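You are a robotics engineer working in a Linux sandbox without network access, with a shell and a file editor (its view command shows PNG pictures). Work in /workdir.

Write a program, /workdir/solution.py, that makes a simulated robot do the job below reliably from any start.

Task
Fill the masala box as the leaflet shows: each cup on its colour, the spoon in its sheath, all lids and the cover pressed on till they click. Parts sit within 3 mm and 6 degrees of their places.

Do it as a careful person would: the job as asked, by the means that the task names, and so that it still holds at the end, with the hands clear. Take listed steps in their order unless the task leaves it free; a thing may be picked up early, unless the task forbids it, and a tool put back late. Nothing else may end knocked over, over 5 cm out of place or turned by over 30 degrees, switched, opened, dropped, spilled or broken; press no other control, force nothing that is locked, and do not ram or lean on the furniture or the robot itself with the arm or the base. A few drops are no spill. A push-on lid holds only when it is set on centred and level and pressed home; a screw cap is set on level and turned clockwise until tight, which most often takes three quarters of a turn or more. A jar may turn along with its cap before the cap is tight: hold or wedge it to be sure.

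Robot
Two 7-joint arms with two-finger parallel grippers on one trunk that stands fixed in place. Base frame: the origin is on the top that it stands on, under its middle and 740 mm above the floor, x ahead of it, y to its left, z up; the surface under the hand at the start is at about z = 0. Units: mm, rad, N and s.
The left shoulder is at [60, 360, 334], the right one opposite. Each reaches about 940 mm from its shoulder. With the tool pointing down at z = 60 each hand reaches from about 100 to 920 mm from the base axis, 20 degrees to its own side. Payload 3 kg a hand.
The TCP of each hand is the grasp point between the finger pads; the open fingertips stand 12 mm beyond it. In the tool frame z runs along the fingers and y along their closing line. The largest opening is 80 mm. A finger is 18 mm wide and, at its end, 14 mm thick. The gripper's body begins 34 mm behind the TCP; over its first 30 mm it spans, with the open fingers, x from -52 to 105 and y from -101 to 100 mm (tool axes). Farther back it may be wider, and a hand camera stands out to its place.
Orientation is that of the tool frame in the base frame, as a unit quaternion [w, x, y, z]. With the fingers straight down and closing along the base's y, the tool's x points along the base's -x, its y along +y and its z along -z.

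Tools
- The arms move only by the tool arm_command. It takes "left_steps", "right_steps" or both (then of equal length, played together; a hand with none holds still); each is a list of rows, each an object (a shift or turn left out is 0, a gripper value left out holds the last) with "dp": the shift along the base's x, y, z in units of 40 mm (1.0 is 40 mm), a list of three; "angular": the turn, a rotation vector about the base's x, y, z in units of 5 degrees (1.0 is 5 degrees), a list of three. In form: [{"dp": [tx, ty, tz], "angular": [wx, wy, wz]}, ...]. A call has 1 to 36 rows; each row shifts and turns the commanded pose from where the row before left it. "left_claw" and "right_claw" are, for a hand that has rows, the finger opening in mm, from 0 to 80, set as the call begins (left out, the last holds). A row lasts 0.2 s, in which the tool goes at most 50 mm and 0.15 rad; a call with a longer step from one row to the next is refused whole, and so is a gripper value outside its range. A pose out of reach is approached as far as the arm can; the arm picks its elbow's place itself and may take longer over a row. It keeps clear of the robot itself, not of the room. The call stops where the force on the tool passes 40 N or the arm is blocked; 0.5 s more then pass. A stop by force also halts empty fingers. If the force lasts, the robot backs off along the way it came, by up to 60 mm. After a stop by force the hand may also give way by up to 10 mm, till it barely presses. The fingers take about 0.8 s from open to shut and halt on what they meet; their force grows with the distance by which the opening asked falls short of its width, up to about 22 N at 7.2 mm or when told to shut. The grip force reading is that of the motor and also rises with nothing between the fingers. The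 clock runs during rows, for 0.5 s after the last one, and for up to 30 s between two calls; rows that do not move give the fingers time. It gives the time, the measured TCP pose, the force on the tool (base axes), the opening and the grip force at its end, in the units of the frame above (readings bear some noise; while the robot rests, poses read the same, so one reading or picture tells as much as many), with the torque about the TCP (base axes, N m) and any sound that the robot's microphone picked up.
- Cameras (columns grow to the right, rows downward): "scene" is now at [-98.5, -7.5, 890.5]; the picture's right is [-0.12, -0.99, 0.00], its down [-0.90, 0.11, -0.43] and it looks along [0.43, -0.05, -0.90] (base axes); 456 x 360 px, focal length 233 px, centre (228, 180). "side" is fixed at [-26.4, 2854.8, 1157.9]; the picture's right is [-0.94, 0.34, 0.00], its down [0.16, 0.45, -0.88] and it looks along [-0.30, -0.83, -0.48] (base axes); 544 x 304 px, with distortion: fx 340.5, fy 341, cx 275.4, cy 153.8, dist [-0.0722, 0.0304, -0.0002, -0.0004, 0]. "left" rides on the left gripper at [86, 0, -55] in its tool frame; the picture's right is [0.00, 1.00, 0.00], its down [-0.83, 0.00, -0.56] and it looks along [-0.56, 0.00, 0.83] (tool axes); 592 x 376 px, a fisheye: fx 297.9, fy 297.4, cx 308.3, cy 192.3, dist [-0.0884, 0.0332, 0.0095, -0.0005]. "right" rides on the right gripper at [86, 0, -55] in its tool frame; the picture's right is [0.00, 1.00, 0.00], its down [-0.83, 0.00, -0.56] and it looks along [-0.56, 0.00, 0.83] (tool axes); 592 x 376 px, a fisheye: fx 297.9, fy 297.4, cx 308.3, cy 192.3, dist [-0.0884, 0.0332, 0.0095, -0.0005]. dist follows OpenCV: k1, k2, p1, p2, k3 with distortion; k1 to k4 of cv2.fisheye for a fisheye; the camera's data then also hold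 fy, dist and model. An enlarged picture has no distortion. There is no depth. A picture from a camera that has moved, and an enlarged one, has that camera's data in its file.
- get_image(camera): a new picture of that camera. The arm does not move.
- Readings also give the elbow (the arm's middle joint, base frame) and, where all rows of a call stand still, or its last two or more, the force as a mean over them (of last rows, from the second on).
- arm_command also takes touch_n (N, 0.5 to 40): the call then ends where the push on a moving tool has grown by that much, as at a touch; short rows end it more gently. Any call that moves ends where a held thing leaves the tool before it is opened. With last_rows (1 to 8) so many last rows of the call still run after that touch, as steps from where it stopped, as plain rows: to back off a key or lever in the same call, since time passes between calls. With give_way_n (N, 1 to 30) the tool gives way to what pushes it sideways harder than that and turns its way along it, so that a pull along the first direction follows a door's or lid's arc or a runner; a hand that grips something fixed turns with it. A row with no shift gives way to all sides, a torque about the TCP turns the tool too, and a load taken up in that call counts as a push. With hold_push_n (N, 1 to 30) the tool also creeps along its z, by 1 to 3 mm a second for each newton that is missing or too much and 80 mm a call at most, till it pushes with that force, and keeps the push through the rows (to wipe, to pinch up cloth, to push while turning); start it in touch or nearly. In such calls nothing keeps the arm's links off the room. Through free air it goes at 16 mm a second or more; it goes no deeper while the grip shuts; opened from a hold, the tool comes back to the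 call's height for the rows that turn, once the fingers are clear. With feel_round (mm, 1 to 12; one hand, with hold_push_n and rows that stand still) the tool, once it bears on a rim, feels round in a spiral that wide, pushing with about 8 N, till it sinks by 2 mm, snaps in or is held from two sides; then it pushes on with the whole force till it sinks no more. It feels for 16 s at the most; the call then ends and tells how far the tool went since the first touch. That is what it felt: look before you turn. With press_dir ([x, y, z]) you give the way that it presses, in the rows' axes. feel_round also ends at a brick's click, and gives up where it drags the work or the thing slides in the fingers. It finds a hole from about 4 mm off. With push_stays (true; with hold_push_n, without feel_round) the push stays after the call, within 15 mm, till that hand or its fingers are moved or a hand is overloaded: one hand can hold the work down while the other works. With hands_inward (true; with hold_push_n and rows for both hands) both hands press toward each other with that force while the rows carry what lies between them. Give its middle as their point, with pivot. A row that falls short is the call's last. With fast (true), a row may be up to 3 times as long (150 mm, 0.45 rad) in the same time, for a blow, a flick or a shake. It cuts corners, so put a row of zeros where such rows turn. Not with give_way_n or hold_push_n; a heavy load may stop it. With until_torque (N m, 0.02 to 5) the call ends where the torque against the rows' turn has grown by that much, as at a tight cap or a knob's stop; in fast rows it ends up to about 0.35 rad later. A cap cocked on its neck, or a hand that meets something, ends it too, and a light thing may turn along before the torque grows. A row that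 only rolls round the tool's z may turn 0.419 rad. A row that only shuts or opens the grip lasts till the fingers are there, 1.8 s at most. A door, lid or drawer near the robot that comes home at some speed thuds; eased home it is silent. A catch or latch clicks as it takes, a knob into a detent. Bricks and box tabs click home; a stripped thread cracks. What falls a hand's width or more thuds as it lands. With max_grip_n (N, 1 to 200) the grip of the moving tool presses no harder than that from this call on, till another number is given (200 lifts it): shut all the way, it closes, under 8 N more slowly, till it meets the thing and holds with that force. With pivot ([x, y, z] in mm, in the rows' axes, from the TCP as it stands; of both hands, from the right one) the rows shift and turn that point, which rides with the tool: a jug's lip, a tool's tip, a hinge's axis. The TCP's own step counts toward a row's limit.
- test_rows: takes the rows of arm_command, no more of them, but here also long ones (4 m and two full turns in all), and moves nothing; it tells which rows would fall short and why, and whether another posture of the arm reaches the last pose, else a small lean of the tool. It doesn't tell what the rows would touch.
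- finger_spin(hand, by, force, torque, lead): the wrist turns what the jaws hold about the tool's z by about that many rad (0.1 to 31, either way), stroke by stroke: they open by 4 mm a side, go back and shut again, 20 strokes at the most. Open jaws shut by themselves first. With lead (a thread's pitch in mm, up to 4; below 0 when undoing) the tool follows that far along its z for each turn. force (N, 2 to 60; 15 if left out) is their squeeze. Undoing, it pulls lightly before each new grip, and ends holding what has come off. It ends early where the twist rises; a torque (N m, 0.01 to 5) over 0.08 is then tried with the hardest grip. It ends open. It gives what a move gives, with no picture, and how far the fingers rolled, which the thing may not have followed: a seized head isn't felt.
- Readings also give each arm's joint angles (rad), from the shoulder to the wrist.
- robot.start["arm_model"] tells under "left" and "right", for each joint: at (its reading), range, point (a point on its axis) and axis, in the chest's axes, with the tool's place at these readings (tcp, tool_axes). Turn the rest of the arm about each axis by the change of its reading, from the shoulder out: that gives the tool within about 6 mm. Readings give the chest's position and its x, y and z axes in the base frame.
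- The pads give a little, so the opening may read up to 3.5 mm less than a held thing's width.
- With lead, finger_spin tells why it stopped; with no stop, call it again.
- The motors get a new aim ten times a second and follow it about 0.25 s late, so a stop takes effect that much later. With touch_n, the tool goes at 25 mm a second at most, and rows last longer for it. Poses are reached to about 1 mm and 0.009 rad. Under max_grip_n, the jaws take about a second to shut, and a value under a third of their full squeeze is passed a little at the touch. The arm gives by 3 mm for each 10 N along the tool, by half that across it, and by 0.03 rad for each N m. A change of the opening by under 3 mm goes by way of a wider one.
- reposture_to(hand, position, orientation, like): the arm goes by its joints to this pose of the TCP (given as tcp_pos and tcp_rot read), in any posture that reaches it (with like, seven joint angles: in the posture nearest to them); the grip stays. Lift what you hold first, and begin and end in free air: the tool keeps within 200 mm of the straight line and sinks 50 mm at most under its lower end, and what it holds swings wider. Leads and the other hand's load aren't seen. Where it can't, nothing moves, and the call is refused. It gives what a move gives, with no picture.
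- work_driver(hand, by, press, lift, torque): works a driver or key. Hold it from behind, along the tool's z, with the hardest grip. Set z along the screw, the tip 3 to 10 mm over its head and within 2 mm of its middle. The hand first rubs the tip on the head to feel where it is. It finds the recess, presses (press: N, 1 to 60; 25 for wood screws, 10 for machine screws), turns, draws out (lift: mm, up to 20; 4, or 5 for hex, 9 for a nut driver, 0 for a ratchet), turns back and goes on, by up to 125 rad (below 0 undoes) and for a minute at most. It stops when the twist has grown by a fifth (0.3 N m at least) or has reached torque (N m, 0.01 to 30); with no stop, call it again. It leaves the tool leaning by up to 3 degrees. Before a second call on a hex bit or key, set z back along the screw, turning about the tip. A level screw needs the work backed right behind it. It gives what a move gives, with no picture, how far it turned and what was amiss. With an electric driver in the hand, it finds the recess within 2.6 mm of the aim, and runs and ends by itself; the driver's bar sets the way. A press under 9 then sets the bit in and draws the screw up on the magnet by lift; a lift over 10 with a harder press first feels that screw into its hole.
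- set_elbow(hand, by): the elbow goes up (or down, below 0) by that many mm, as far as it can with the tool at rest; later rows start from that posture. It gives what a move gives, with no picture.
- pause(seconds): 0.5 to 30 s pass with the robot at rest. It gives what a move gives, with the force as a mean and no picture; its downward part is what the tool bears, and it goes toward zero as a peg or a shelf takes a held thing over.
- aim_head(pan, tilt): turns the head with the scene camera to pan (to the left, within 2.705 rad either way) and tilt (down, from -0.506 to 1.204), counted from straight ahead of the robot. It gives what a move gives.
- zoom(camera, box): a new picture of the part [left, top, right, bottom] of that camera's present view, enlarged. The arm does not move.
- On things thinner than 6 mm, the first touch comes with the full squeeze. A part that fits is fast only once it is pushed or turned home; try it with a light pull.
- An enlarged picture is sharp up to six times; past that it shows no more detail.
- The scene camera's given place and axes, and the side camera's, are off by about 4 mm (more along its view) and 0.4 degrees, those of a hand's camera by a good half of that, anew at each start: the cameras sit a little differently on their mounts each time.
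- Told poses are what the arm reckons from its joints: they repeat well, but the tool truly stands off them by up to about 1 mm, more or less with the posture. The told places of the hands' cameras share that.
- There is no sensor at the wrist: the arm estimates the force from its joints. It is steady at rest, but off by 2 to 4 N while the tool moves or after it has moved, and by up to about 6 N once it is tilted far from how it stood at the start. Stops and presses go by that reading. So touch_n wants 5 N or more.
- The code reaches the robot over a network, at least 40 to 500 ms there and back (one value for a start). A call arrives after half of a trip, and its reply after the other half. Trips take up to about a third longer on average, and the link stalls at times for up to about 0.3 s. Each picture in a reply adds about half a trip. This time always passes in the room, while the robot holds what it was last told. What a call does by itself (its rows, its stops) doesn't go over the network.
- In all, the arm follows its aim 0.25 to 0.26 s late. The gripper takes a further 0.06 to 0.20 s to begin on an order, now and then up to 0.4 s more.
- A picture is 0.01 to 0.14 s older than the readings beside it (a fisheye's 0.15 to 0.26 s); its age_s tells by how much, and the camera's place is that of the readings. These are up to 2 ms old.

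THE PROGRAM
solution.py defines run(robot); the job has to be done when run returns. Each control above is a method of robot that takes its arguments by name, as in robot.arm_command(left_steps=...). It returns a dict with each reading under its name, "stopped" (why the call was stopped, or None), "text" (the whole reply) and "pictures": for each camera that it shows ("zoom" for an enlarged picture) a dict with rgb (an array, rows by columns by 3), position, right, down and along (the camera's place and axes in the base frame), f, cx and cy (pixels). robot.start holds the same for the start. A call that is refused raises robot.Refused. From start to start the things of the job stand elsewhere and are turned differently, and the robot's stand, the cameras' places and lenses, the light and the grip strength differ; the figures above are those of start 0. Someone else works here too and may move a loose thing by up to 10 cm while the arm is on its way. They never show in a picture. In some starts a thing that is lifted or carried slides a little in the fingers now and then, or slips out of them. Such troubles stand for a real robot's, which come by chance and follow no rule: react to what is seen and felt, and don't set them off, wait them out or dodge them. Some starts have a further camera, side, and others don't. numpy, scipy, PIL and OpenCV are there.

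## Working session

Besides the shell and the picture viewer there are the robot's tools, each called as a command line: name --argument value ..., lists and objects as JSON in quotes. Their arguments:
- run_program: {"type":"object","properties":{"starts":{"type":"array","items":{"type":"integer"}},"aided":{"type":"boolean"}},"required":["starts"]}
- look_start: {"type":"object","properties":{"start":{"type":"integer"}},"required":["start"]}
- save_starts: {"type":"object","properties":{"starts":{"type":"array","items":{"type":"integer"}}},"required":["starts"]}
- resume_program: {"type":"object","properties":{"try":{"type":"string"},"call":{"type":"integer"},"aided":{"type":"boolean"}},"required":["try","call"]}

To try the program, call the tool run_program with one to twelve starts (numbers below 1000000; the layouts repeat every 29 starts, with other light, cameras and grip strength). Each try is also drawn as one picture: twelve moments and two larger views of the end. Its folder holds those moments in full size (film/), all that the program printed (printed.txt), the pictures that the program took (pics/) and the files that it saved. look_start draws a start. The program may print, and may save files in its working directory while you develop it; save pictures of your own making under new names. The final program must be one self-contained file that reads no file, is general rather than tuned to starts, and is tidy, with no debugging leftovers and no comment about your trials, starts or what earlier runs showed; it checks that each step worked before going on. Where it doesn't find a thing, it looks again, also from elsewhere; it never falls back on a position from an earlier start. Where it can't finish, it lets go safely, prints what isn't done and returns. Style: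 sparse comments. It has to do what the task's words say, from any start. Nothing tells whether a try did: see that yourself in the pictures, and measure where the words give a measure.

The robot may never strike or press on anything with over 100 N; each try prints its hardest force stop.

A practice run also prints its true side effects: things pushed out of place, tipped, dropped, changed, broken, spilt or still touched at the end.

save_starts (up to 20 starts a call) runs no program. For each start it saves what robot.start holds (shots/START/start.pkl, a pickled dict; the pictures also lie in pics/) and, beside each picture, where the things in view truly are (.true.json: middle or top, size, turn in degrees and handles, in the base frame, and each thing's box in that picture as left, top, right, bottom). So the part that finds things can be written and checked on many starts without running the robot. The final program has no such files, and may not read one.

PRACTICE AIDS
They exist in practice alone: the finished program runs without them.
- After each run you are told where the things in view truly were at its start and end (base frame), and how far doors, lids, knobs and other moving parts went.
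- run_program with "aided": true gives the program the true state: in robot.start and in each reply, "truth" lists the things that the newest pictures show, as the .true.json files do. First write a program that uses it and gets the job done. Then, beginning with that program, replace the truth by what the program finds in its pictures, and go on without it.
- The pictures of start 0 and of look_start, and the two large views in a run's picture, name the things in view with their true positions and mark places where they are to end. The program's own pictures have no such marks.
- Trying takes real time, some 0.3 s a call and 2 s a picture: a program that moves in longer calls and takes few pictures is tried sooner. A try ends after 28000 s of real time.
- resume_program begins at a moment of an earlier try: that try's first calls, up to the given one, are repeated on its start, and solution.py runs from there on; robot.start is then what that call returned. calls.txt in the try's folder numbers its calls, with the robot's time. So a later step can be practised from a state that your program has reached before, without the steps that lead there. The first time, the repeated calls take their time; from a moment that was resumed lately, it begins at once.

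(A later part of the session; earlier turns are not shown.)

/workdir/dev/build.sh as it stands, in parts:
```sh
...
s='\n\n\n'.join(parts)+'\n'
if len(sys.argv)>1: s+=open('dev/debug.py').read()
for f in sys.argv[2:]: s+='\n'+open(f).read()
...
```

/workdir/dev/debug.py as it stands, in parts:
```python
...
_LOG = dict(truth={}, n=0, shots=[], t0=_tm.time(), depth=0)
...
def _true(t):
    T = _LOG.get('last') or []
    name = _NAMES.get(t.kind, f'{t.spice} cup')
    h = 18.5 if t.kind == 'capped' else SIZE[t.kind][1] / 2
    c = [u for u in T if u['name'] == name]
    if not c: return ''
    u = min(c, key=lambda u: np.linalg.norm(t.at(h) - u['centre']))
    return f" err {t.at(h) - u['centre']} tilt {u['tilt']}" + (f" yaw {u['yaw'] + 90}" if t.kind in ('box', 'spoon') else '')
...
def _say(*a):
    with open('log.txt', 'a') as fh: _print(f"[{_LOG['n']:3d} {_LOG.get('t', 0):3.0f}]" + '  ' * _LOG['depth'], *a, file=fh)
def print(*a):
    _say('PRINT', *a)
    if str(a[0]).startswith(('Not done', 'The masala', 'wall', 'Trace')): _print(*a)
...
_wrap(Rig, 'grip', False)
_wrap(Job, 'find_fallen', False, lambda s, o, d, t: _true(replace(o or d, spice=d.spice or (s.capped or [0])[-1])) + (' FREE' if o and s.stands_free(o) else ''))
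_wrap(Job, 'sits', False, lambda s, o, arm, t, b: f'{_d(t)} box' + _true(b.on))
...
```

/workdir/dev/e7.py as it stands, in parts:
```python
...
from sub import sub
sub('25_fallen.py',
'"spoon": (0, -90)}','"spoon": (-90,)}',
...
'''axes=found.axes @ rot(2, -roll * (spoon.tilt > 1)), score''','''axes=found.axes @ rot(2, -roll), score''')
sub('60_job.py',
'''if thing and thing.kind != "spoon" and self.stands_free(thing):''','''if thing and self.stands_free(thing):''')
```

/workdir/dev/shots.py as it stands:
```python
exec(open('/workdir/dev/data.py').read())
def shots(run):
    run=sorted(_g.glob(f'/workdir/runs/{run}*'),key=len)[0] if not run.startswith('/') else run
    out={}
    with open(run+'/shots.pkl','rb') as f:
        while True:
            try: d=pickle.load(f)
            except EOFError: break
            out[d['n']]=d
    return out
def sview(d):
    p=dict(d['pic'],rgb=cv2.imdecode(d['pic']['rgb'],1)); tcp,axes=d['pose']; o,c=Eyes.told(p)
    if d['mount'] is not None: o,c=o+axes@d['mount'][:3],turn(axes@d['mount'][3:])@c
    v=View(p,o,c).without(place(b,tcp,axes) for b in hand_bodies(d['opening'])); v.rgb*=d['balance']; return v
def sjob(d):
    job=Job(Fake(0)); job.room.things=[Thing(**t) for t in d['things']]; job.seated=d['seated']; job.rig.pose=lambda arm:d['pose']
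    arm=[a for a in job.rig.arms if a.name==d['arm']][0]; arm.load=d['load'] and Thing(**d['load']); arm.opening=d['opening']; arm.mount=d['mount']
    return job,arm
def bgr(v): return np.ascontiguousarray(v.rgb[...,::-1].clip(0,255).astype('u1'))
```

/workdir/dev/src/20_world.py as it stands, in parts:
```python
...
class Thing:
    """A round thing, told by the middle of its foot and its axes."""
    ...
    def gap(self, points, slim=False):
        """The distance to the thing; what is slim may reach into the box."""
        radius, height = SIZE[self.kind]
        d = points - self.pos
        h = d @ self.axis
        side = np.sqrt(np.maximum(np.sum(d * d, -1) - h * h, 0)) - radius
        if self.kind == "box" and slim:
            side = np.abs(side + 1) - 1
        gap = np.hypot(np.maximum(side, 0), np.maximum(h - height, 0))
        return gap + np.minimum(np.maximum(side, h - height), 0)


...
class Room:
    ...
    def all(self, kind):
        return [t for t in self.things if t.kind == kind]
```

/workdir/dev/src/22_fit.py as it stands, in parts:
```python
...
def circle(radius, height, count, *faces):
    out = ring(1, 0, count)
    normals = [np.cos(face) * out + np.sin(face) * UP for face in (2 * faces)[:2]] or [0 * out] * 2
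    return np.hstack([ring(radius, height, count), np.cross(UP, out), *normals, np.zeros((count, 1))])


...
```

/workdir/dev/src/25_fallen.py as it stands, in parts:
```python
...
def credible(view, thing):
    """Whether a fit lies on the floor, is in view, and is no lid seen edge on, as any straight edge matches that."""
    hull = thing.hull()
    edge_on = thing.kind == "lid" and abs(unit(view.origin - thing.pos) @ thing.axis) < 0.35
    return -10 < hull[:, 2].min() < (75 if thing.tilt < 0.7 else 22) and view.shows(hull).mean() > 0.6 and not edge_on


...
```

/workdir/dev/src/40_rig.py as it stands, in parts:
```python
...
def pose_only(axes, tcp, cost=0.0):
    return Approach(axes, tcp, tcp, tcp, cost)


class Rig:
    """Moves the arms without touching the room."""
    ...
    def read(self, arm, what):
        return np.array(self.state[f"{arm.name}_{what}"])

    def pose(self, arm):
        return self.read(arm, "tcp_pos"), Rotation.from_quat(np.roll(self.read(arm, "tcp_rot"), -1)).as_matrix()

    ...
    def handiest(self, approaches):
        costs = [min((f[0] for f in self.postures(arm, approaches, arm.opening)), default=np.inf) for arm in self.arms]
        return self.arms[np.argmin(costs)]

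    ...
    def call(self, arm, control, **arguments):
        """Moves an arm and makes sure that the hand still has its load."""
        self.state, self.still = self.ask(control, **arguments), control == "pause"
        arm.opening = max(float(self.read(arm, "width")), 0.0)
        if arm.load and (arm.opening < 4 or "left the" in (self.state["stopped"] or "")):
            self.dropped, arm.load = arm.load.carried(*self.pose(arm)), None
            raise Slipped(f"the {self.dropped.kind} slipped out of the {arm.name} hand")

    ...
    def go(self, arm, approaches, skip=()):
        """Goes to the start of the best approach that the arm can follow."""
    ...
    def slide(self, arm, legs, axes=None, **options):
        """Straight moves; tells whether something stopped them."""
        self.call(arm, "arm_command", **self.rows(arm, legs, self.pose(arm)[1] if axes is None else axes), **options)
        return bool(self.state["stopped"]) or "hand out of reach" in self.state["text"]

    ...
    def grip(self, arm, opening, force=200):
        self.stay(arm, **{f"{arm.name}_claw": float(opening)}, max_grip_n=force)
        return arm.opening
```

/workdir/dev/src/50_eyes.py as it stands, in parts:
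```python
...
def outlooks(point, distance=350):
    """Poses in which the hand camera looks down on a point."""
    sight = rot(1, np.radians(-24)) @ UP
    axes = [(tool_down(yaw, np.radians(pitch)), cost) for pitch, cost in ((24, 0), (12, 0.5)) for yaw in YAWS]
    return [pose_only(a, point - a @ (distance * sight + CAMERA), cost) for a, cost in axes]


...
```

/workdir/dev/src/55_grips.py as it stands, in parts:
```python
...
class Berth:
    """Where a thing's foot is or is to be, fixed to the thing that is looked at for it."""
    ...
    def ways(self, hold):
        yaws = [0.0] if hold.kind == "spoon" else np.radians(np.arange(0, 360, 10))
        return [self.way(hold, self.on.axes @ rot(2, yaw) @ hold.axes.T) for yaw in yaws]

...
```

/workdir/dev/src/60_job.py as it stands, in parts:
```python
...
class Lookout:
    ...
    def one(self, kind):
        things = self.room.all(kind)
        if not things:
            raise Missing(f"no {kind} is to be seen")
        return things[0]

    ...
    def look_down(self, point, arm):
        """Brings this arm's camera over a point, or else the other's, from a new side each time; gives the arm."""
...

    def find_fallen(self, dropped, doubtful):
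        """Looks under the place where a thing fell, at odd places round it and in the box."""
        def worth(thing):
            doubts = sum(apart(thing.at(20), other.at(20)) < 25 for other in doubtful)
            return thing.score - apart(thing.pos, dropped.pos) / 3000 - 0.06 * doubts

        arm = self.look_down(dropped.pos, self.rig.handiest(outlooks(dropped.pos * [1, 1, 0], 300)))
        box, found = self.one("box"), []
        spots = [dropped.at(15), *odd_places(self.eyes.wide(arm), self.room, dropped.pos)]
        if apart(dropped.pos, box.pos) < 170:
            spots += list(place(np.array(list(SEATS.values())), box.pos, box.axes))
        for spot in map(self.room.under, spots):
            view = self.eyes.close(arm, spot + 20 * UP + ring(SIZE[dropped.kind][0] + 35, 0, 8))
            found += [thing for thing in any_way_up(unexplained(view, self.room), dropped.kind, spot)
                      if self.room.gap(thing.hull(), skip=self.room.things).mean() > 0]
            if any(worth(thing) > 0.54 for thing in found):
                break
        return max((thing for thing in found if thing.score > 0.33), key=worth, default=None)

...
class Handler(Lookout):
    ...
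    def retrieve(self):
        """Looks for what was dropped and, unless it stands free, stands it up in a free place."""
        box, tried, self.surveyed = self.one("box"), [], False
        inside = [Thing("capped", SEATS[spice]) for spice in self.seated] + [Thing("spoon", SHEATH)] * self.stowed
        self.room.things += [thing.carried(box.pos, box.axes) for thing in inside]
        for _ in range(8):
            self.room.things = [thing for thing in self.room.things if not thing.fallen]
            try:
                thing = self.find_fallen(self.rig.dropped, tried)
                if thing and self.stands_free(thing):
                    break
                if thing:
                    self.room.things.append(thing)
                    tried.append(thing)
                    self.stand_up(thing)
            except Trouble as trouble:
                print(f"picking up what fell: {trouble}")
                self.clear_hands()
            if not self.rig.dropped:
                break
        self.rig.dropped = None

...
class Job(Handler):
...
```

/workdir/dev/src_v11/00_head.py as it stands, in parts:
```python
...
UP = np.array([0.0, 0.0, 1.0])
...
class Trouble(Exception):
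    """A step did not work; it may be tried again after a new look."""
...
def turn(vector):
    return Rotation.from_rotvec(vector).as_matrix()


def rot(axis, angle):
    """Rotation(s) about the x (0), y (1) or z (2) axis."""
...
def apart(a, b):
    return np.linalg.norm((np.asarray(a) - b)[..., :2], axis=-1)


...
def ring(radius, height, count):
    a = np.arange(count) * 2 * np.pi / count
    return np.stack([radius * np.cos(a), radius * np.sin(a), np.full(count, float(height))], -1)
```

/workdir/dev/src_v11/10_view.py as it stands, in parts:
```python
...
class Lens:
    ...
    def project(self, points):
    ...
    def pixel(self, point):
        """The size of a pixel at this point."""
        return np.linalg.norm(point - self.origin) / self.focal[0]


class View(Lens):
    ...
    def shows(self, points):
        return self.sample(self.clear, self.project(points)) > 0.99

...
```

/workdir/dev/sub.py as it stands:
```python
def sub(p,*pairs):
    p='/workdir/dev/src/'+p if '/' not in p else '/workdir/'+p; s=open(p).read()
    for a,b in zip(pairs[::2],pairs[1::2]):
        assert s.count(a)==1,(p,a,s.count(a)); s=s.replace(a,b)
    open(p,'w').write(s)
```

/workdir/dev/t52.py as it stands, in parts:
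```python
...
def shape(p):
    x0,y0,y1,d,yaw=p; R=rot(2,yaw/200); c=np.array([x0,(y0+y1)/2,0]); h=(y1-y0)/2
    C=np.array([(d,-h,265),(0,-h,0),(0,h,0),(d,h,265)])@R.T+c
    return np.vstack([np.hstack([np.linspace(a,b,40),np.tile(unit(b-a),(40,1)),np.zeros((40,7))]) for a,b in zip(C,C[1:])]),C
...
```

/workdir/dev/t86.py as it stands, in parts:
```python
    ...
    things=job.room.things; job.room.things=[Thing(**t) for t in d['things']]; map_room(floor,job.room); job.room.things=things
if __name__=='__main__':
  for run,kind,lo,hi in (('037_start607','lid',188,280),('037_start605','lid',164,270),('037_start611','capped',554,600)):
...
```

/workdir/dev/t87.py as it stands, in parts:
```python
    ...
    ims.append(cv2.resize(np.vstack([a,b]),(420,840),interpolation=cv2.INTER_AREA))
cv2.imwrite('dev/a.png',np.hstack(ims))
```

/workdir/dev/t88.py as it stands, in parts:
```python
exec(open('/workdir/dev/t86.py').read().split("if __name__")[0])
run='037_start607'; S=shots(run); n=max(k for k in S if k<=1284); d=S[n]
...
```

```bash
cd /workdir; sed -n '/^\[592 /,/^\[635 /p' runs/038_start621/log.txt | cut -c1-190 | sed 's/  */ /g'; cat > dev/t89.py <<'P'
exec(open('/workdir/dev/t86.py').read().split("if __name__")[0])
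run='038_start621'; S=shots(run); ims=[]
for n in [n for n in S if 612<n<=645]:
    d=S[n]; v=sview(d); P=np.array([355,5,24.])
    if v.shows(P[None])[0]:
        a=bgr(v); uv=v.project(P); cv2.circle(a,tuple(int(x) for x in uv),int(45/v.pixel(P)),(0,0,255),1); cv2.putText(a,str(n),(5,30),0,1,(0,255,255),2)
        ims.append(cv2.resize(a,(int(400*a.shape[1]/a.shape[0]),400),interpolation=cv2.INTER_AREA)); print(n,v.origin.round(),d['pic'].get('model'))
cv2.imwrite('dev/a.png',np.hstack(ims[:4]))
P
python dev/t89.py
```

```text
[592 956] find_fallen -> <lid [ 392.8 -300.6 23.7] t149.7 s0.72> err [ 0.9 -0.1 0.4] tilt 150
[592 956] stand_up (<lid [ 392.8 -300.6 23.7] t149.7 s0.72>)
[592 956] choose -> (None, None, None) 
[592 956] choose -> (right, <lid [-2.7 0. 1.4] t37.0 s0.00>, <lid [ 392.8 -300.6 23.7] t149.7 s0.72>) pitch 143
[592 956] shift ((<lid [ 392.8 -300.6 23.7] t149.7 s0.72>))
[592 956] choose -> (None, None, None) 
[592 956] choose -> (right, <lid [-2.7 0. 1.4] t37.0 s0.00>, <lid [ 392.8 -300.6 23.7] t149.7 s0.72>) pitch 143
[592 956] pick (right, <lid [-2.7 0. 1.4] t37.0 s0.00>, <lid [ 392.8 -300.6 23.7] t149.7 s0.72>)
[593 972] grip -> 77.6 
[598 980] measure -> <lid [ 392.9 -301. 24.3] t149.5 s0.38> err [ 1.1 -0.5 0.9] tilt 150
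[601 985] lower -> 1.6 way [ 393.8 -303.8 25.2] lean 15 yaw 113 off [ 0.1 -1.3 1.4] F [ 1. -2.3 0.5]
[602 987] grip -> 57.3 
[603 989] put_down (right)
[603 989] REFUSED right reposture_to was refused: it found no way there; nothing moved [-0.34, 0.17, 0.14, 2.57, -2.51, -0.38, 0.39] [0.14, 0.29, 0.33, 2.21, -1.38, 0.28, 0.3] [ 379.
[610 1001] measure_load -> None [-0.5 -0.4 1.1] ax [33.7 0.2] s0.67 err [0.2 0.6 3.9] tilt 83
[610 1001] measure -> <spot [365. 65. 12.] t0.0 s0.00> 
[613 1006] ! arm_command stopped in row 13 (right hand): TOUCH; the com []
[613 1006] lower -> 3.4 way [364.7 65.7 42.3] lean 60 yaw 80 off [-0.2 0.4 3.4] F [ 2. -1.5 2. ]
[614 1007] grip -> 67.5 
[625 1013] find_fallen -> None err [ 7.8 48.6 22. ] tilt 123
[635 1044] find_fallen -> None err [ 7.8 48.6 22. ] tilt 123
618 [366.  66. 301.] fisheye
619 [366.  66. 301.] None
620 [366.  66. 301.] None
628 [366.  67. 301.] fisheye
629 [366.  67. 301.] None
630 [366.  67. 301.] None
631 [366.  67. 301.] None
638 [366.  66. 301.] fisheye
639 [366.  66. 301.] None
640 [366.  66. 301.] None
642 [366.  66. 301.] None
```

View /workdir/dev/a.png

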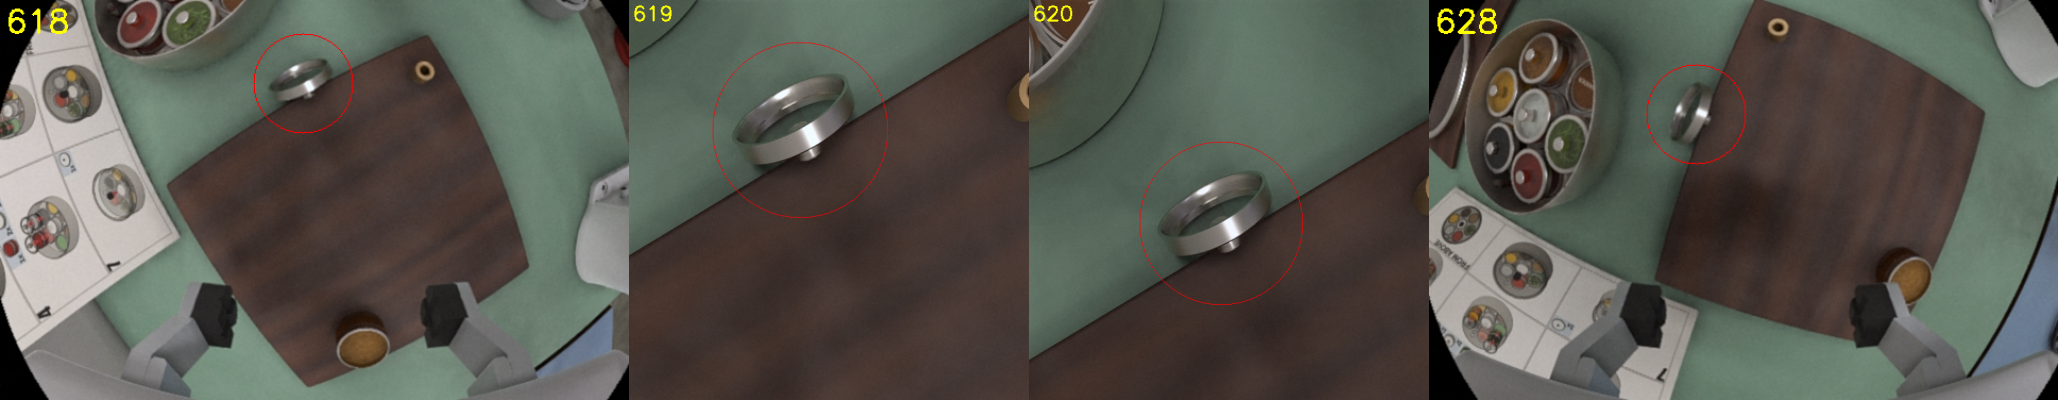

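```bash
cd /workdir; for s in 613 623; do echo == $s; grep -E "DROP|SLIP|find_fallen|PRINT" runs/038_start$s/log.txt | cut -c1-170 | sed 's/  */ /g' | head -36; done; cat > dev/t89.py <<'P'
exec(open('/workdir/dev/t86.py').read().split("if __name__")[0])
ims=[]
for run,P in (('038_start613',[403,-250,32.]),('038_start623',[308,-265,40.])):
    S=shots(run); P=np.array(P); k=0
    for n,d in S.items():
        T=[t for t in d['truth'] or [] if t['name']=='turmeric cup' and np.linalg.norm(t['centre']-P)<4]
        if T and d['pic'].get('model')!='fisheye':
            v=sview(d)
            if v.shows(P+ring(40,0,8)).all() and k<2:
                k+=1; a=bgr(v); cv2.putText(a,str(n),(5,30),0,1,(0,255,255),2); ims.append(cv2.resize(a,(int(450*a.shape[1]/a.shape[0]),450),interpolation=cv2.INTER_AREA)); print(run,n,T[0]['tilt'])
cv2.imwrite('dev/a.png',np.hstack(ims[:4]))
P
python dev/t89.py
```

```text
== 613
[243 362] DROP lid path [291.9 144.4 127.5] box 348.0
[246 367] SLIP right arm_command [291.8 144.4 127.4]
[246 367] PRINT chilli cup capped and seated: the lid slipped out of the right hand
[252 372] find_fallen -> <lid [293.4 142.8 7. ] t0.9 s0.59> err [-0.8 -0.3 -5. ] tilt 0 FREE
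[354 540] DROP lid path [ 493.6 -279.9 142.7] box 133.0
[357 545] SLIP right arm_command [ 493.7 -279.9 142.7]
[357 545] PRINT pepper cup capped and seated: the lid slipped out of the right hand
[363 551] find_fallen -> <lid [ 511.5 -287.3 -3.7] t1.1 s0.70> err [-0.5 -0.5 -3.7] tilt 0 FREE
[514 804] DROP capped path [ 414.2 -207.9 183.9] box 26.0
[517 809] SLIP left arm_command [ 414.2 -207.8 183.8]
[517 809] PRINT turmeric cup capped and seated: the capped slipped out of the left hand
[535 818] find_fallen -> None err [ 11.1 34.2 116.8] tilt 85
[548 878] find_fallen -> None err [ 11.1 34.2 116.8] tilt 85
[563 928] find_fallen -> None err [ 11.1 34.2 116.8] tilt 85
[578 980] find_fallen -> <capped [ 419.5 -246.1 33.6] t83.6 s0.36> err [-1.2 -1.1 3.7] tilt 85
[598 1067] PRINT picking up what fell: the left arm cannot get there
[615 1071] find_fallen -> <capped [ 420.4 -245.2 32.7] t83.9 s0.46> err [-0.4 0.1 2.7] tilt 85
[615 1071] PRINT picking up what fell: the capped is out of reach
[629 1146] find_fallen -> <capped [ 420. -244.6 33.7] t84.2 s0.43> err [-0.9 0.9 3.6] tilt 85
[629 1146] PRINT picking up what fell: the capped is out of reach
[648 1202] find_fallen -> <capped [ 342.3 -168.7 46.8] t168.7 s0.35> err [-61.6 84.8 -3.3] tilt 85
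[648 1202] PRINT picking up what fell: the capped is out of reach
[664 1272] find_fallen -> None err [ 11.1 34.2 116.8] tilt 85
[782 1523] PRINT turmeric cup capped and seated: the turmeric cup is not to be seen
[900 1731] PRINT turmeric cup capped and seated: the turmeric cup is not to be seen
[901 1735] PRINT Not done: turmeric cup capped and seated; fenugreek cup capped and seated; coriander cup capped and seated; cover pressed on
[901 1735] PRINT wall 3433 cpu 817 calls 901 rss 289
== 623
[133 188] SLIP left arm_command [429.7 234.3 118.5]
[133 188] PRINT salt cup capped and seated: the lid slipped out of the left hand
[139 193] find_fallen -> <lid [425. 234.7 -3.7] t3.3 s0.60> err [-0.5 0.1 -3.7] tilt 0 FREE
[291 423] DROP lid path [393.6 21.2 145.2] box 295.0
[294 428] SLIP left arm_command [393.5 21.2 145. ]
[294 428] PRINT pepper cup capped and seated: the lid slipped out of the left hand
[299 432] find_fallen -> <lid [382.8 25. 6.9] t1.5 s0.64> err [-0.5 1. -5.1] tilt 0 FREE
[388 552] SLIP left arm_command [407.8 108.2 130.6]
[388 552] PRINT pepper cup capped and seated: the lid slipped out of the left hand
[394 557] find_fallen -> <lid [393.8 115.8 7.2] t3.1 s0.59> err [-0.6 1.1 -4.8] tilt 0 FREE
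[548 792] DROP capped path [ 375.1 -277.5 151.7] box 6.0
[551 797] SLIP left arm_command [ 375. -277.6 151.5]
[551 797] PRINT turmeric cup capped and seated: the capped slipped out of the left hand
[565 800] find_fallen -> <capped [ 318.2 -261.8 61.8] t166.7 s0.45> err [-1.9 0.4 3.8] tilt 180
[585 885] SLIP left arm_command [ 302.5 -254.8 129.4]
[585 885] PRINT picking up what fell: the capped slipped out of the left hand
[606 896] find_fallen -> <capped [ 306.7 -270.5 58.4] t163.7 s0.59> err [ 0.6 -0.7 0.7] tilt 164
[606 896] PRINT picking up what fell: the capped is out of reach
[622 954] find_fallen -> <capped [ 306.5 -270.4 58.1] t163.9 s0.59> err [ 0.4 -0.7 0.3] tilt 164
[622 954] PRINT picking up what fell: the capped is out of reach
[637 1012] find_fallen -> <capped [ 306.7 -270.4 58. ] t164.0 s0.60> err [ 0.6 -0.6 0.3] tilt 164
[637 1012] PRINT picking up what fell: the capped is out of reach
[656 1084] find_fallen -> <capped [ 306.4 -269.1 58.1] t163.9 s0.55> err [0.4 0.7 0.3] tilt 164
[656 1084] PRINT picking up what fell: the capped is out of reach
[674 1148] find_fallen -> <capped [ 306.5 -268.9 57.8] t164.2 s0.47> err [0.3 0.8 0. ] tilt 164
[674 1148] PRINT picking up what fell: the capped is out of reach
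[691 1220] find_fallen -> <capped [ 306.3 -269.2 57.4] t162.7 s0.49> err [ 1. 0.6 -0.3] tilt 164
[691 1220] PRINT picking up what fell: the capped is out of reach
[710 1281] find_fallen -> <capped [ 306.6 -270. 58.2] t164.2 s0.51> err [ 0.3 -0.3 0.4] tilt 164
[710 1281] PRINT picking up what fell: the capped is out of reach
[831 1555] PRINT turmeric cup capped and seated: the turmeric cup is not to be seen
[947 1760] PRINT turmeric cup capped and seated: the turmeric cup is not to be seen
[948 1767] PRINT Not done: turmeric cup capped and seated; fenugreek cup capped and seated; coriander cup capped and seated; cover pressed on
[948 1767] PRINT wall 3480 cpu 848 calls 948 rss 295
038_start613 524 85
038_start613 527 85
038_start623 593 164
038_start623 605 164
```

View /workdir/dev/a.png

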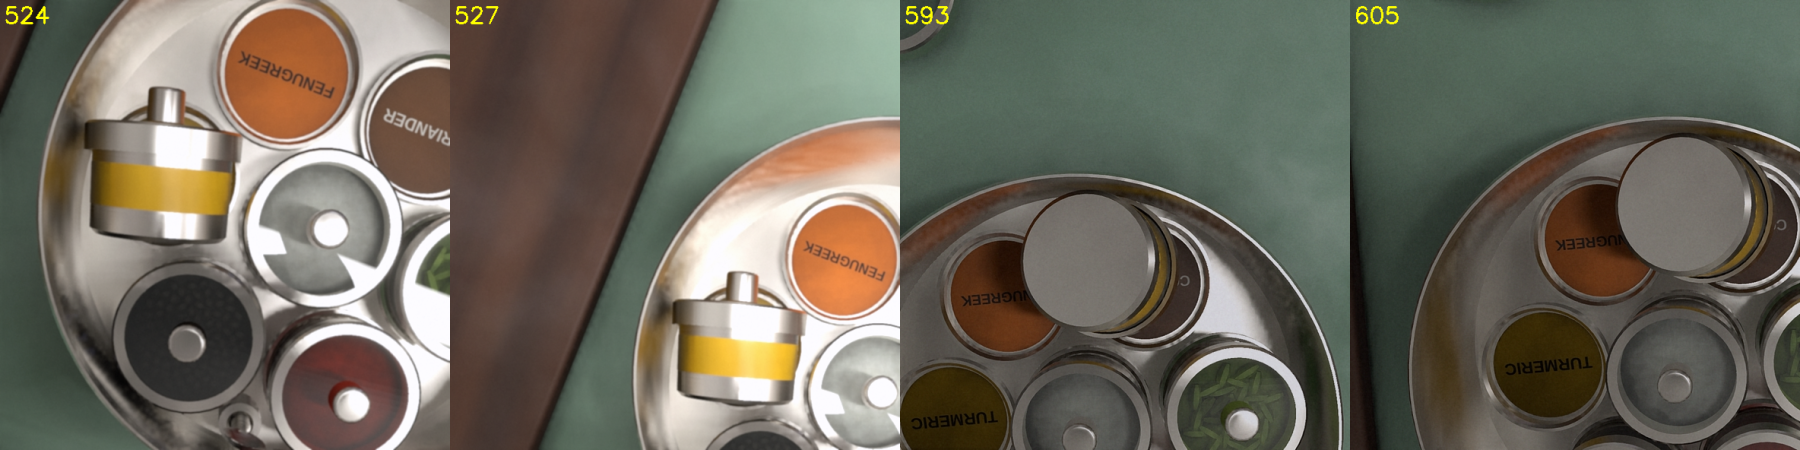

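```bash
cd /workdir; python - <<'P'
exec(open('dev/sub.py').read())
sub('20_world.py','''        """The distance to the thing; what is slim may reach into the box."""''',
'''        """The distance to the thing; what is slim may reach into the box, and down beside the cover's knob."""''',
'''            side = np.abs(side + 1) - 1
''','''            side = np.abs(side + 1) - 1
        if self.kind == "cover" and slim:
            height = np.where(side + radius < 20, height, 15)
''')
sub('25_fallen.py',"@ thing.axis) < 0.35","@ thing.axis) < 0.3")
sub('60_job.py','''    def find_fallen(self, dropped, doubtful):
''','''    def find_fallen(self, dropped, doubtful, aside):
''',
'''        arm = self.look_down(dropped.pos, self.rig.handiest(outlooks(dropped.pos * [1, 1, 0], 300)))
''','''        aim = dropped.pos * [1, 1, 0] + aside
        arm = self.look_down(aim, self.rig.handiest(outlooks(aim, 300)))
''',
'''        for _ in range(8):
            self.room.things = [thing for thing in self.room.things if not thing.fallen]
            try:
                thing = self.find_fallen(self.rig.dropped, tried)
''','''        for aside in [0 * UP, *(70 * rot(2, 2.4 * np.arange(7))[:, 0])]:
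            self.room.things = [thing for thing in self.room.things if not thing.fallen]
            try:
                thing = self.find_fallen(self.rig.dropped, tried, aside)
''')
sub('dev/debug.py',"lambda s, o, d, t: _true(replace(o or d","lambda s, o, d, t, a: _true(replace(o or d")
P
cat > dev/inject_cover.py <<'P'
_PLAN = {}
_repose0 = Rig.repose
def _repose2(self, arm, goal, halvings=2):
    load, R, job = arm.load, _LOG['R'], _LOG['job']
    tag = load and not load.fallen and _PLAN.pop((load.kind, len(job.seated)), None)
    if not tag: return _repose0(self, arm, goal, halvings)
    cover = job.one('cover')
    spot = Thing('spot', cover.pos + rot(2, R.uniform(0, 7))[:, 0] * R.uniform(40, 85) + UP * R.uniform(50, 80))
    try: self.go(arm, [pose_only(w.axes, w.end) for w in Berth(spot).ways(load)])
    except NoWay:
        _say('no drop'); raise Trouble('no drop')
    tcp, axes = self.pose(arm)
    self.slide(arm, [(tcp + 3 * UP, 20)], turn(rot(2, R.uniform(0, 7))[:, 0] * R.uniform(0.03, 0.25)) @ axes)
    _say('DROP', load.kind, 'cover', self.pose(arm)[0], 'cover', apart(self.pose(arm)[0], cover.pos).round())
    self.grip(arm, 45); self.call(arm, 'pause', seconds=2)
    self.grip(arm, 0)
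    raise Trouble('injection failed')
Rig.repose = _repose2
_fill1 = Job.fill
def _fill2(self, spice):
    if len(self.seated) >= 2: raise SystemError('enough')
    return _fill1(self, spice)
Job.fill = _fill2
_run1 = run
def run(robot):
    R = _LOG['R'] = np.random.default_rng(int(abs(robot.start['left_tcp_pos'][0]) * 100 + abs(robot.start['right_tcp_pos'][1]) * 77))
    _PLAN.update({('lid', 0): 1, ('lid', 1): 1, ('capped', 1): 1})
    _run1(robot)
P
dev/build.sh debug dev/inject_cover.py
```

```text
2036 lines
```

run_program --starts '[625,626,627,628,629,630]' --aided true

```text
start 625: the program ran to its end; ended at 556 s after 300 calls; force stops 0; side effects: none; picture: runs/039_start625/film.png
truly, at the start (base frame, mm): masala box middle [389.0, -159.0, 33.0], turned 178.0 degrees; salt cup middle [487.0, 5.0, 31.0], turned -90.0 degrees; turmeric cup middle [208.0, -82.0, 19.0], turned 130.0 degrees; pepper cup middle [414.0, 109.0, 31.0], turned 74.0 degrees; chilli cup middle [324.0, -5.0, 31.0], turned -166.0 degrees; cardamom cup middle [487.0, 205.0, 31.0], turned -90.0 degrees; coriander cup middle [325.0, 221.0, 31.0], turned -178.0 degrees; fenugreek cup middle [583.0, 141.0, 19.0], turned 65.0 degrees; spice spoon middle [252.0, -5.0, 41.0], turned -90.0 degrees; cup lid middle [487.0, 291.0, 12.0], turned -49.0 degrees; cup lid middle [323.0, 119.0, 24.0], turned 118.0 degrees; cup lid middle [207.0, 243.0, 19.0], turned -46.0 degrees; cup lid middle [224.0, 59.0, 24.0], turned -2.0 degrees; cup lid middle [196.0, -219.0, 12.0], turned -31.0 degrees; cup lid middle [344.0, -315.0, 20.0], turned 91.0 degrees; cup lid middle [299.0, -653.0, 12.0], turned 144.0 degrees
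truly, at the end (base frame, mm): masala box middle [389.0, -159.0, 33.0], turned 178.0 degrees; salt cup middle [389.0, -159.0, 23.0], turned -111.0 degrees; turmeric cup middle [208.0, -82.0, 19.0], turned 130.0 degrees; pepper cup middle [414.0, 109.0, 31.0], turned 74.0 degrees; chilli cup middle [420.0, -216.0, 23.0], turned 152.0 degrees; cardamom cup middle [487.0, 205.0, 31.0], turned -90.0 degrees; coriander cup middle [325.0, 221.0, 31.0], turned -178.0 degrees; fenugreek cup middle [583.0, 141.0, 19.0], turned 65.0 degrees; spice spoon middle [386.0, -244.0, 33.0], turned 178.0 degrees; cup lid middle [389.0, -159.0, 46.0], turned -41.0 degrees; cup lid middle [309.0, 120.0, 24.0], turned 118.0 degrees; cup lid middle [207.0, 243.0, 19.0], turned -46.0 degrees; cup lid middle [224.0, 59.0, 24.0], turned -2.0 degrees; cup lid middle [420.0, -216.0, 46.0], turned -103.0 degrees; cup lid middle [344.0, -315.0, 20.0], turned 91.0 degrees; cup lid middle [299.0, -653.0, 12.0], turned 144.0 degrees
Traceback (most recent call last):
  File "solution.py", line 2004, in run
    try: _run(_Spy(robot))
         ~~~~^^^^^^^^^^^^^
  File "solution.py", line 1906, in run
    while steps and job.attempt(*steps[0]):
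                    ~~~~~~~~~~~^^^^^^^^^^^
  File "solution.py", line 1883, in attempt
    step()
    ~~~~^^
  File "solution.py", line 2028, in _fill2
    if len(self.seated) >= 2: raise SystemError('enough')
                              ^^^^^^^^^^^^^^^^^^^^^^^^^^^
SystemError: enough

wall 736 cpu 104 calls 300 rss 190

start 626: the program ran to its end; ended at 633 s after 436 calls; force stops 0; side effects: none; picture: runs/039_start626/film.png
truly, at the start (base frame, mm): masala box middle [366.0, -117.0, 33.0], turned 2.0 degrees; salt cup middle [563.0, 196.0, 19.0], turned 55.0 degrees; turmeric cup middle [363.0, 331.0, 19.0], turned 169.0 degrees; pepper cup middle [517.0, 341.0, 19.0], turned -52.0 degrees; chilli cup middle [176.0, 205.0, 19.0], turned -98.0 degrees; cardamom cup middle [468.0, 145.0, 31.0], turned 47.0 degrees; coriander cup middle [265.0, 334.0, 19.0], turned 24.0 degrees; fenugreek cup middle [308.0, 68.0, 31.0], turned -36.0 degrees; cup lid middle [192.0, 73.0, 18.0], turned -103.0 degrees; cup lid middle [375.0, 225.0, 24.0], turned 173.0 degrees; cup lid middle [398.0, 49.0, 24.0], turned 104.0 degrees; cup lid middle [195.0, -30.0, 12.0], turned -133.0 degrees; cup lid middle [230.0, -419.0, 24.0], turned -27.0 degrees; cup lid middle [271.0, -604.0, 20.0], turned 36.0 degrees; window cover middle [412.0, -407.0, 30.0], turned 0.0 degrees; masala leaflet middle [642.0, -145.0, 133.0], turned -90.0 degrees
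truly, at the end (base frame, mm): masala box middle [366.0, -117.0, 33.0], turned 2.0 degrees; salt cup middle [366.0, -117.0, 23.0], turned -93.0 degrees; turmeric cup middle [363.0, 331.0, 19.0], turned 169.0 degrees; pepper cup middle [517.0, 341.0, 19.0], turned -52.0 degrees; chilli cup middle [332.0, -63.0, 23.0], turned 144.0 degrees; cardamom cup middle [468.0, 145.0, 31.0], turned 47.0 degrees; coriander cup middle [265.0, 334.0, 19.0], turned 24.0 degrees; fenugreek cup middle [308.0, 68.0, 31.0], turned -36.0 degrees; spice spoon middle [362.0, -32.0, 33.0], turned 2.0 degrees; cup lid middle [191.0, 73.0, 18.0], turned -103.0 degrees; cup lid middle [366.0, -117.0, 46.0], turned 15.0 degrees; cup lid middle [332.0, -63.0, 46.0], turned 88.0 degrees; cup lid middle [195.0, -30.0, 12.0], turned -133.0 degrees; cup lid middle [230.0, -419.0, 24.0], turned -27.0 degrees; cup lid middle [160.0, -557.0, 12.0], turned -44.0 degrees; window cover middle [412.0, -407.0, 30.0], turned 0.0 degrees
Traceback (most recent call last):
  File "solution.py", line 2004, in run
    try: _run(_Spy(robot))
         ~~~~^^^^^^^^^^^^^
  File "solution.py", line 1906, in run
    while steps and job.attempt(*steps[0]):
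                    ~~~~~~~~~~~^^^^^^^^^^^
  File "solution.py", line 1883, in attempt
    step()
    ~~~~^^
  File "solution.py", line 2028, in _fill2
    if len(self.seated) >= 2: raise SystemError('enough')
                              ^^^^^^^^^^^^^^^^^^^^^^^^^^^
SystemError: enough

wall 956 cpu 172 calls 432 rss 285

start 627: the program ran to its end; ended at 635 s after 424 calls; force stops 0; side effects: none; picture: runs/039_start627/film.png
truly, at the start (base frame, mm): masala box middle [372.0, -245.0, 33.0], turned -90.0 degrees; salt cup middle [323.0, -101.0, 27.0], turned 30.0 degrees; turmeric cup middle [337.0, 50.0, 31.0], turned 138.0 degrees; pepper cup middle [219.0, 19.0, 31.0], turned 14.0 degrees; chilli cup middle [316.0, 157.0, 31.0], turned -168.0 degrees; cardamom cup middle [554.0, 142.0, 19.0], turned -135.0 degrees; coriander cup middle [232.0, 110.0, 31.0], turned -170.0 degrees; fenugreek cup middle [492.0, 51.0, 31.0], turned 83.0 degrees; spice spoon middle [252.0, -55.0, 41.0], turned -90.0 degrees; cup lid middle [526.0, 236.0, 12.0], turned 173.0 degrees; cup lid middle [435.0, 249.0, 12.0], turned 171.0 degrees; cup lid middle [175.0, 203.0, 12.0], turned -111.0 degrees; cup lid middle [170.0, -146.0, 12.0], turned -125.0 degrees; cup lid middle [195.0, -294.0, 12.0], turned 31.0 degrees; cup lid middle [155.0, -596.0, 12.0], turned -119.0 degrees; cup lid middle [363.0, -414.0, 24.0], turned -55.0 degrees
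truly, at the end (base frame, mm): masala box middle [372.0, -245.0, 33.0], turned -90.0 degrees; salt cup middle [373.0, -245.0, 23.0], turned 33.0 degrees; turmeric cup middle [337.0, 50.0, 31.0], turned 138.0 degrees; pepper cup middle [219.0, 19.0, 31.0], turned 14.0 degrees; chilli cup middle [427.0, -213.0, 23.0], turned -83.0 degrees; cardamom cup middle [554.0, 142.0, 19.0], turned -135.0 degrees; coriander cup middle [232.0, 110.0, 31.0], turned -170.0 degrees; fenugreek cup middle [492.0, 51.0, 31.0], turned 83.0 degrees; spice spoon middle [457.0, -245.0, 33.0], turned -90.0 degrees; cup lid middle [427.0, -213.0, 46.0], turned -101.0 degrees; cup lid middle [373.0, -245.0, 46.0], turned -35.0 degrees; cup lid middle [175.0, 203.0, 12.0], turned -111.0 degrees; cup lid middle [170.0, -146.0, 12.0], turned -125.0 degrees; cup lid middle [195.0, -294.0, 12.0], turned 31.0 degrees; cup lid middle [155.0, -596.0, 12.0], turned -119.0 degrees; cup lid middle [363.0, -414.0, 24.0], turned -55.0 degrees
Traceback (most recent call last):
  File "solution.py", line 2004, in run
    try: _run(_Spy(robot))
         ~~~~^^^^^^^^^^^^^
  File "solution.py", line 1906, in run
    while steps and job.attempt(*steps[0]):
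                    ~~~~~~~~~~~^^^^^^^^^^^
  File "solution.py", line 1883, in attempt
    step()
    ~~~~^^
  File "solution.py", line 2028, in _fill2
    if len(self.seated) >= 2: raise SystemError('enough')
                              ^^^^^^^^^^^^^^^^^^^^^^^^^^^
SystemError: enough

wall 933 cpu 164 calls 424 rss 282

start 628: the program ran to its end; ended at 642 s after 424 calls; force stops 0; side effects: none; picture: runs/039_start628/film.png
truly, at the start (base frame, mm): masala box middle [379.0, -142.0, 33.0], turned -91.0 degrees; salt cup middle [489.0, 227.0, 31.0], turned 37.0 degrees; turmeric cup middle [159.0, 182.0, 19.0], turned -46.0 degrees; pepper cup middle [390.0, 13.0, 31.0], turned 69.0 degrees; chilli cup middle [545.0, 144.0, 26.0], turned 175.0 degrees; cardamom cup middle [585.0, 272.0, 19.0], turned -140.0 degrees; coriander cup middle [302.0, 317.0, 19.0], turned 53.0 degrees; fenugreek cup middle [210.0, -94.0, 19.0], turned 151.0 degrees; cup lid middle [331.0, 234.0, 24.0], turned -91.0 degrees; cup lid middle [331.0, 156.0, 24.0], turned -91.0 degrees; cup lid middle [440.0, 340.0, 12.0], turned -15.0 degrees; cup lid middle [160.0, 35.0, 12.0], turned 5.0 degrees; cup lid middle [288.0, -633.0, 12.0], turned -3.0 degrees; cup lid middle [229.0, -324.0, 24.0], turned -49.0 degrees; cup lid middle [206.0, -617.0, 12.0], turned -22.0 degrees; window cover middle [420.0, -438.0, 30.0], turned -90.0 degrees
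truly, at the end (base frame, mm): masala box middle [379.0, -142.0, 33.0], turned -91.0 degrees; salt cup middle [380.0, -141.0, 23.0], turned -4.0 degrees; turmeric cup middle [159.0, 182.0, 19.0], turned -46.0 degrees; pepper cup middle [390.0, 13.0, 31.0], turned 69.0 degrees; chilli cup middle [436.0, -110.0, 23.0], turned 96.0 degrees; cardamom cup middle [585.0, 272.0, 19.0], turned -140.0 degrees; coriander cup middle [302.0, 317.0, 19.0], turned 53.0 degrees; fenugreek cup middle [210.0, -94.0, 19.0], turned 151.0 degrees; spice spoon middle [465.0, -143.0, 33.0], turned -91.0 degrees; cup lid middle [331.0, 234.0, 24.0], turned -91.0 degrees; cup lid middle [436.0, -110.0, 46.0], turned -29.0 degrees; cup lid middle [380.0, -141.0, 46.0], turned -26.0 degrees; cup lid middle [160.0, 35.0, 12.0], turned 5.0 degrees; cup lid middle [229.0, -324.0, 24.0], turned -49.0 degrees; window cover middle [420.0, -438.0, 30.0], turned -90.0 degrees; masala leaflet middle [649.0, -129.0, 133.0], turned -90.0 degrees
Traceback (most recent call last):
  File "solution.py", line 2004, in run
    try: _run(_Spy(robot))
         ~~~~^^^^^^^^^^^^^
  File "solution.py", line 1906, in run
    while steps and job.attempt(*steps[0]):
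                    ~~~~~~~~~~~^^^^^^^^^^^
  File "solution.py", line 1883, in attempt
    step()
    ~~~~^^
  File "solution.py", line 2028, in _fill2
    if len(self.seated) >= 2: raise SystemError('enough')
                              ^^^^^^^^^^^^^^^^^^^^^^^^^^^
SystemError: enough

wall 938 cpu 159 calls 424 rss 285

start 629: the program ran to its end; ended at 1016 s after 544 calls; force stops 0; side effects: none; picture: runs/039_start629/film.png
truly, at the start (base frame, mm): masala box middle [294.0, -45.0, 33.0], turned 42.0 degrees; salt cup middle [494.0, 169.0, 31.0], turned -173.0 degrees; turmeric cup middle [408.0, 155.0, 31.0], turned -90.0 degrees; pepper cup middle [534.0, 434.0, 19.0], turned -50.0 degrees; chilli cup middle [238.0, 226.0, 31.0], turned -45.0 degrees; cardamom cup middle [238.0, 434.0, 19.0], turned 176.0 degrees; coriander cup middle [365.0, 333.0, 31.0], turned -69.0 degrees; fenugreek cup middle [324.0, 170.0, 31.0], turned -105.0 degrees; spice spoon middle [252.0, 145.0, 41.0], turned -90.0 degrees; cup lid middle [375.0, 443.0, 12.0], turned -38.0 degrees; cup lid middle [412.0, 246.0, 24.0], turned 175.0 degrees; cup lid middle [203.0, 326.0, 20.0], turned -87.0 degrees; cup lid middle [494.0, 273.0, 24.0], turned 0.0 degrees; cup lid middle [174.0, -249.0, 12.0], turned 7.0 degrees; cup lid middle [265.0, -385.0, 24.0], turned 104.0 degrees; cup lid middle [300.0, -522.0, 12.0], turned 74.0 degrees
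truly, at the end (base frame, mm): masala box middle [294.0, -45.0, 33.0], turned 42.0 degrees; salt cup middle [294.0, -45.0, 23.0], turned -140.0 degrees; turmeric cup middle [408.0, 155.0, 31.0], turned -90.0 degrees; pepper cup middle [534.0, 434.0, 19.0], turned -50.0 degrees; chilli cup middle [233.0, -25.0, 23.0], turned 32.0 degrees; cardamom cup middle [238.0, 434.0, 19.0], turned 176.0 degrees; coriander cup middle [365.0, 333.0, 31.0], turned -70.0 degrees; fenugreek cup middle [324.0, 170.0, 31.0], turned -105.0 degrees; spice spoon middle [237.0, 18.0, 33.0], turned 42.0 degrees; cup lid middle [375.0, 443.0, 12.0], turned -38.0 degrees; cup lid middle [233.0, -25.0, 46.0], turned -96.0 degrees; cup lid middle [203.0, 326.0, 20.0], turned -87.0 degrees; cup lid middle [294.0, -45.0, 46.0], turned -97.0 degrees; cup lid middle [174.0, -249.0, 12.0], turned 7.0 degrees; cup lid middle [265.0, -385.0, 24.0], turned 104.0 degrees; cup lid middle [300.0, -522.0, 12.0], turned 74.0 degrees
Traceback (most recent call last):
  File "solution.py", line 2004, in run
    try: _run(_Spy(robot))
         ~~~~^^^^^^^^^^^^^
  File "solution.py", line 1906, in run
    while steps and job.attempt(*steps[0]):
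                    ~~~~~~~~~~~^^^^^^^^^^^
  File "solution.py", line 1883, in attempt
    step()
    ~~~~^^
  File "solution.py", line 2028, in _fill2
    if len(self.seated) >= 2: raise SystemError('enough')
                              ^^^^^^^^^^^^^^^^^^^^^^^^^^^
SystemError: enough

wall 1279 cpu 224 calls 544 rss 286

start 630: the program ran to its end; ended at 707 s after 486 calls; force stops 0; side effects: none; picture: runs/039_start630/film.png
truly, at the start (base frame, mm): masala box middle [400.0, -158.0, 33.0], turned -87.0 degrees; salt cup middle [406.0, 190.0, 31.0], turned -13.0 degrees; turmeric cup middle [580.0, 214.0, 19.0], turned 179.0 degrees; pepper cup middle [170.0, 230.0, 19.0], turned -51.0 degrees; chilli cup middle [229.0, 149.0, 31.0], turned -95.0 degrees; cardamom cup middle [566.0, 293.0, 19.0], turned 5.0 degrees; coriander cup middle [225.0, 337.0, 19.0], turned 33.0 degrees; fenugreek cup middle [460.0, 97.0, 31.0], turned 80.0 degrees; spice spoon middle [252.0, 45.0, 41.0], turned -90.0 degrees; cup lid middle [261.0, 233.0, 24.0], turned -123.0 degrees; cup lid middle [440.0, 336.0, 12.0], turned 100.0 degrees; cup lid middle [570.0, 117.0, 12.0], turned 87.0 degrees; cup lid middle [401.0, 18.0, 24.0], turned 77.0 degrees; cup lid middle [213.0, -40.0, 12.0], turned 171.0 degrees; cup lid middle [182.0, -419.0, 12.0], turned 162.0 degrees; cup lid middle [207.0, -308.0, 19.0], turned -162.0 degrees
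truly, at the end (base frame, mm): masala box middle [400.0, -158.0, 33.0], turned -87.0 degrees; salt cup middle [401.0, -158.0, 23.0], turned -41.0 degrees; turmeric cup middle [580.0, 214.0, 19.0], turned 179.0 degrees; pepper cup middle [170.0, 230.0, 19.0], turned -51.0 degrees; chilli cup middle [454.0, -123.0, 23.0], turned -120.0 degrees; cardamom cup middle [566.0, 293.0, 19.0], turned 5.0 degrees; coriander cup middle [225.0, 337.0, 19.0], turned 33.0 degrees; fenugreek cup middle [460.0, 97.0, 31.0], turned 80.0 degrees; spice spoon middle [486.0, -154.0, 33.0], turned -87.0 degrees; cup lid middle [261.0, 233.0, 24.0], turned -123.0 degrees; cup lid middle [454.0, -123.0, 46.0], turned -38.0 degrees; cup lid middle [570.0, 117.0, 12.0], turned 87.0 degrees; cup lid middle [401.0, -158.0, 46.0], turned 59.0 degrees; cup lid middle [213.0, -40.0, 12.0], turned 171.0 degrees; cup lid middle [182.0, -419.0, 12.0], turned 162.0 degrees; cup lid middle [207.0, -308.0, 19.0], turned -162.0 degrees
Traceback (most recent call last):
  File "solution.py", line 2004, in run
    try: _run(_Spy(robot))
         ~~~~^^^^^^^^^^^^^
  File "solution.py", line 1906, in run
    while steps and job.attempt(*steps[0]):
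                    ~~~~~~~~~~~^^^^^^^^^^^
  File "solution.py", line 1883, in attempt
    step()
    ~~~~^^
  File "solution.py", line 2028, in _fill2
    if len(self.seated) >= 2: raise SystemError('enough')
                              ^^^^^^^^^^^^^^^^^^^^^^^^^^^
SystemError: enough

wall 1059 cpu 203 calls 486 rss 282
```

```bash
cd /workdir; for s in 625 626 627 628 629 630; do echo == $s; grep -E "DROP|no drop|find_fallen|PRINT|stop.*force on" runs/039_start$s/log.txt | grep -v "slipped out\|Traceback\|wall" | cut -c1-150 | sed 's/  */ /g' | head -16; done
```

```text
== 625
[124 228] no drop
[124 228] PRINT salt cup capped and seated: no drop
[183 342] no drop
[183 342] PRINT chilli cup capped and seated: no drop
[216 403] no drop
[216 403] PRINT chilli cup capped and seated: no drop
== 626
[127 177] no drop
[127 177] PRINT salt cup capped and seated: no drop
[190 278] DROP lid cover [ 442.7 -467.3 92.9] cover 68.0
[199 288] find_fallen -> <lid [ 442. -466.4 23.2] t0.7 s0.66> err [ 0.1 -0.5 -2.8] tilt 0
[302 436] DROP capped cover [ 407.2 -366. 127. ] cover 41.0
[311 446] find_fallen -> <capped [ 395.3 -369.4 24.4] t0.6 s0.75> err [ 0.5 0.5 -2.1] tilt 0
[330 478] find_fallen -> <capped [ 398.1 -366.4 24.9] t0.7 s0.76> err [-0.1 0.4 -1.6] tilt 0
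== 627
[121 180] no drop
[121 180] PRINT salt cup capped and seated: no drop
[199 299] DROP lid cover [ 547.5 -561.3 122.2] cover 83.0
[208 310] find_fallen -> <lid [ 543.8 -563.8 19.9] t6.8 s0.73> err [-1.3 -0.8 -2.2] tilt 6
[314 471] DROP capped cover [ 468.9 -687.3 120.7] cover 79.0
[323 482] find_fallen -> <capped [ 463.5 -676.9 21.3] t7.3 s0.77> err [-1.6 0.7 -1.4] tilt 6
== 628
[147 214] no drop
[147 214] PRINT salt cup capped and seated: no drop
[206 309] DROP lid cover [ 411.6 -395.9 116.4] cover 43.0
[215 320] find_fallen -> <lid [ 418.6 -402.9 34.4] t22.2 s0.78> err [ 0.3 -0.4 -2.5] tilt 23
[320 486] DROP capped cover [ 403.5 -489.2 148.6] cover 53.0
[328 496] find_fallen -> <capped [ 414. -478.6 24. ] t0.6 s0.66> err [ 0.2 0.3 -2.5] tilt 0
== 629
[180 330] DROP lid cover [ 460.6 -317.4 121.4] cover 51.0
[192 353] find_fallen -> <lid [ 459.7 -315.6 23.1] t1.6 s0.65> err [-0.1 1.2 -2.9] tilt 0
[328 613] DROP lid cover [ 468.9 -344.3 99. ] cover 52.0
[337 626] find_fallen -> <lid [ 470.1 -345.1 23.2] t0.6 s0.73> err [-0.8 0.8 -2.8] tilt 0
[437 814] DROP capped cover [ 462.8 -351.1 146.2] cover 47.0
[445 825] find_fallen -> <capped [ 462. -342.5 24.8] t0.6 s0.76> err [-0.8 1.4 -1.7] tilt 0
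== 630
[132 192] DROP lid cover [ 359.9 -506.7 109.8] cover 64.0
[141 202] find_fallen -> <lid [ 359.4 -506.7 24. ] t0.7 s0.73> err [-0.5 -0.7 -2. ] tilt 0
[272 391] DROP lid cover [ 378.6 -489.8 96.1] cover 45.0
[281 402] find_fallen -> <lid [ 377.9 -488.8 24. ] t0.7 s0.72> err [ 0. -0.9 -2. ] tilt 0
[379 546] DROP capped cover [ 387.6 -436.3 135.3] cover 72.0
[388 557] find_fallen -> <capped [ 377.5 -423.3 25. ] t0.1 s0.76> err [-0.5 -1.3 -1.5] tilt 0
```

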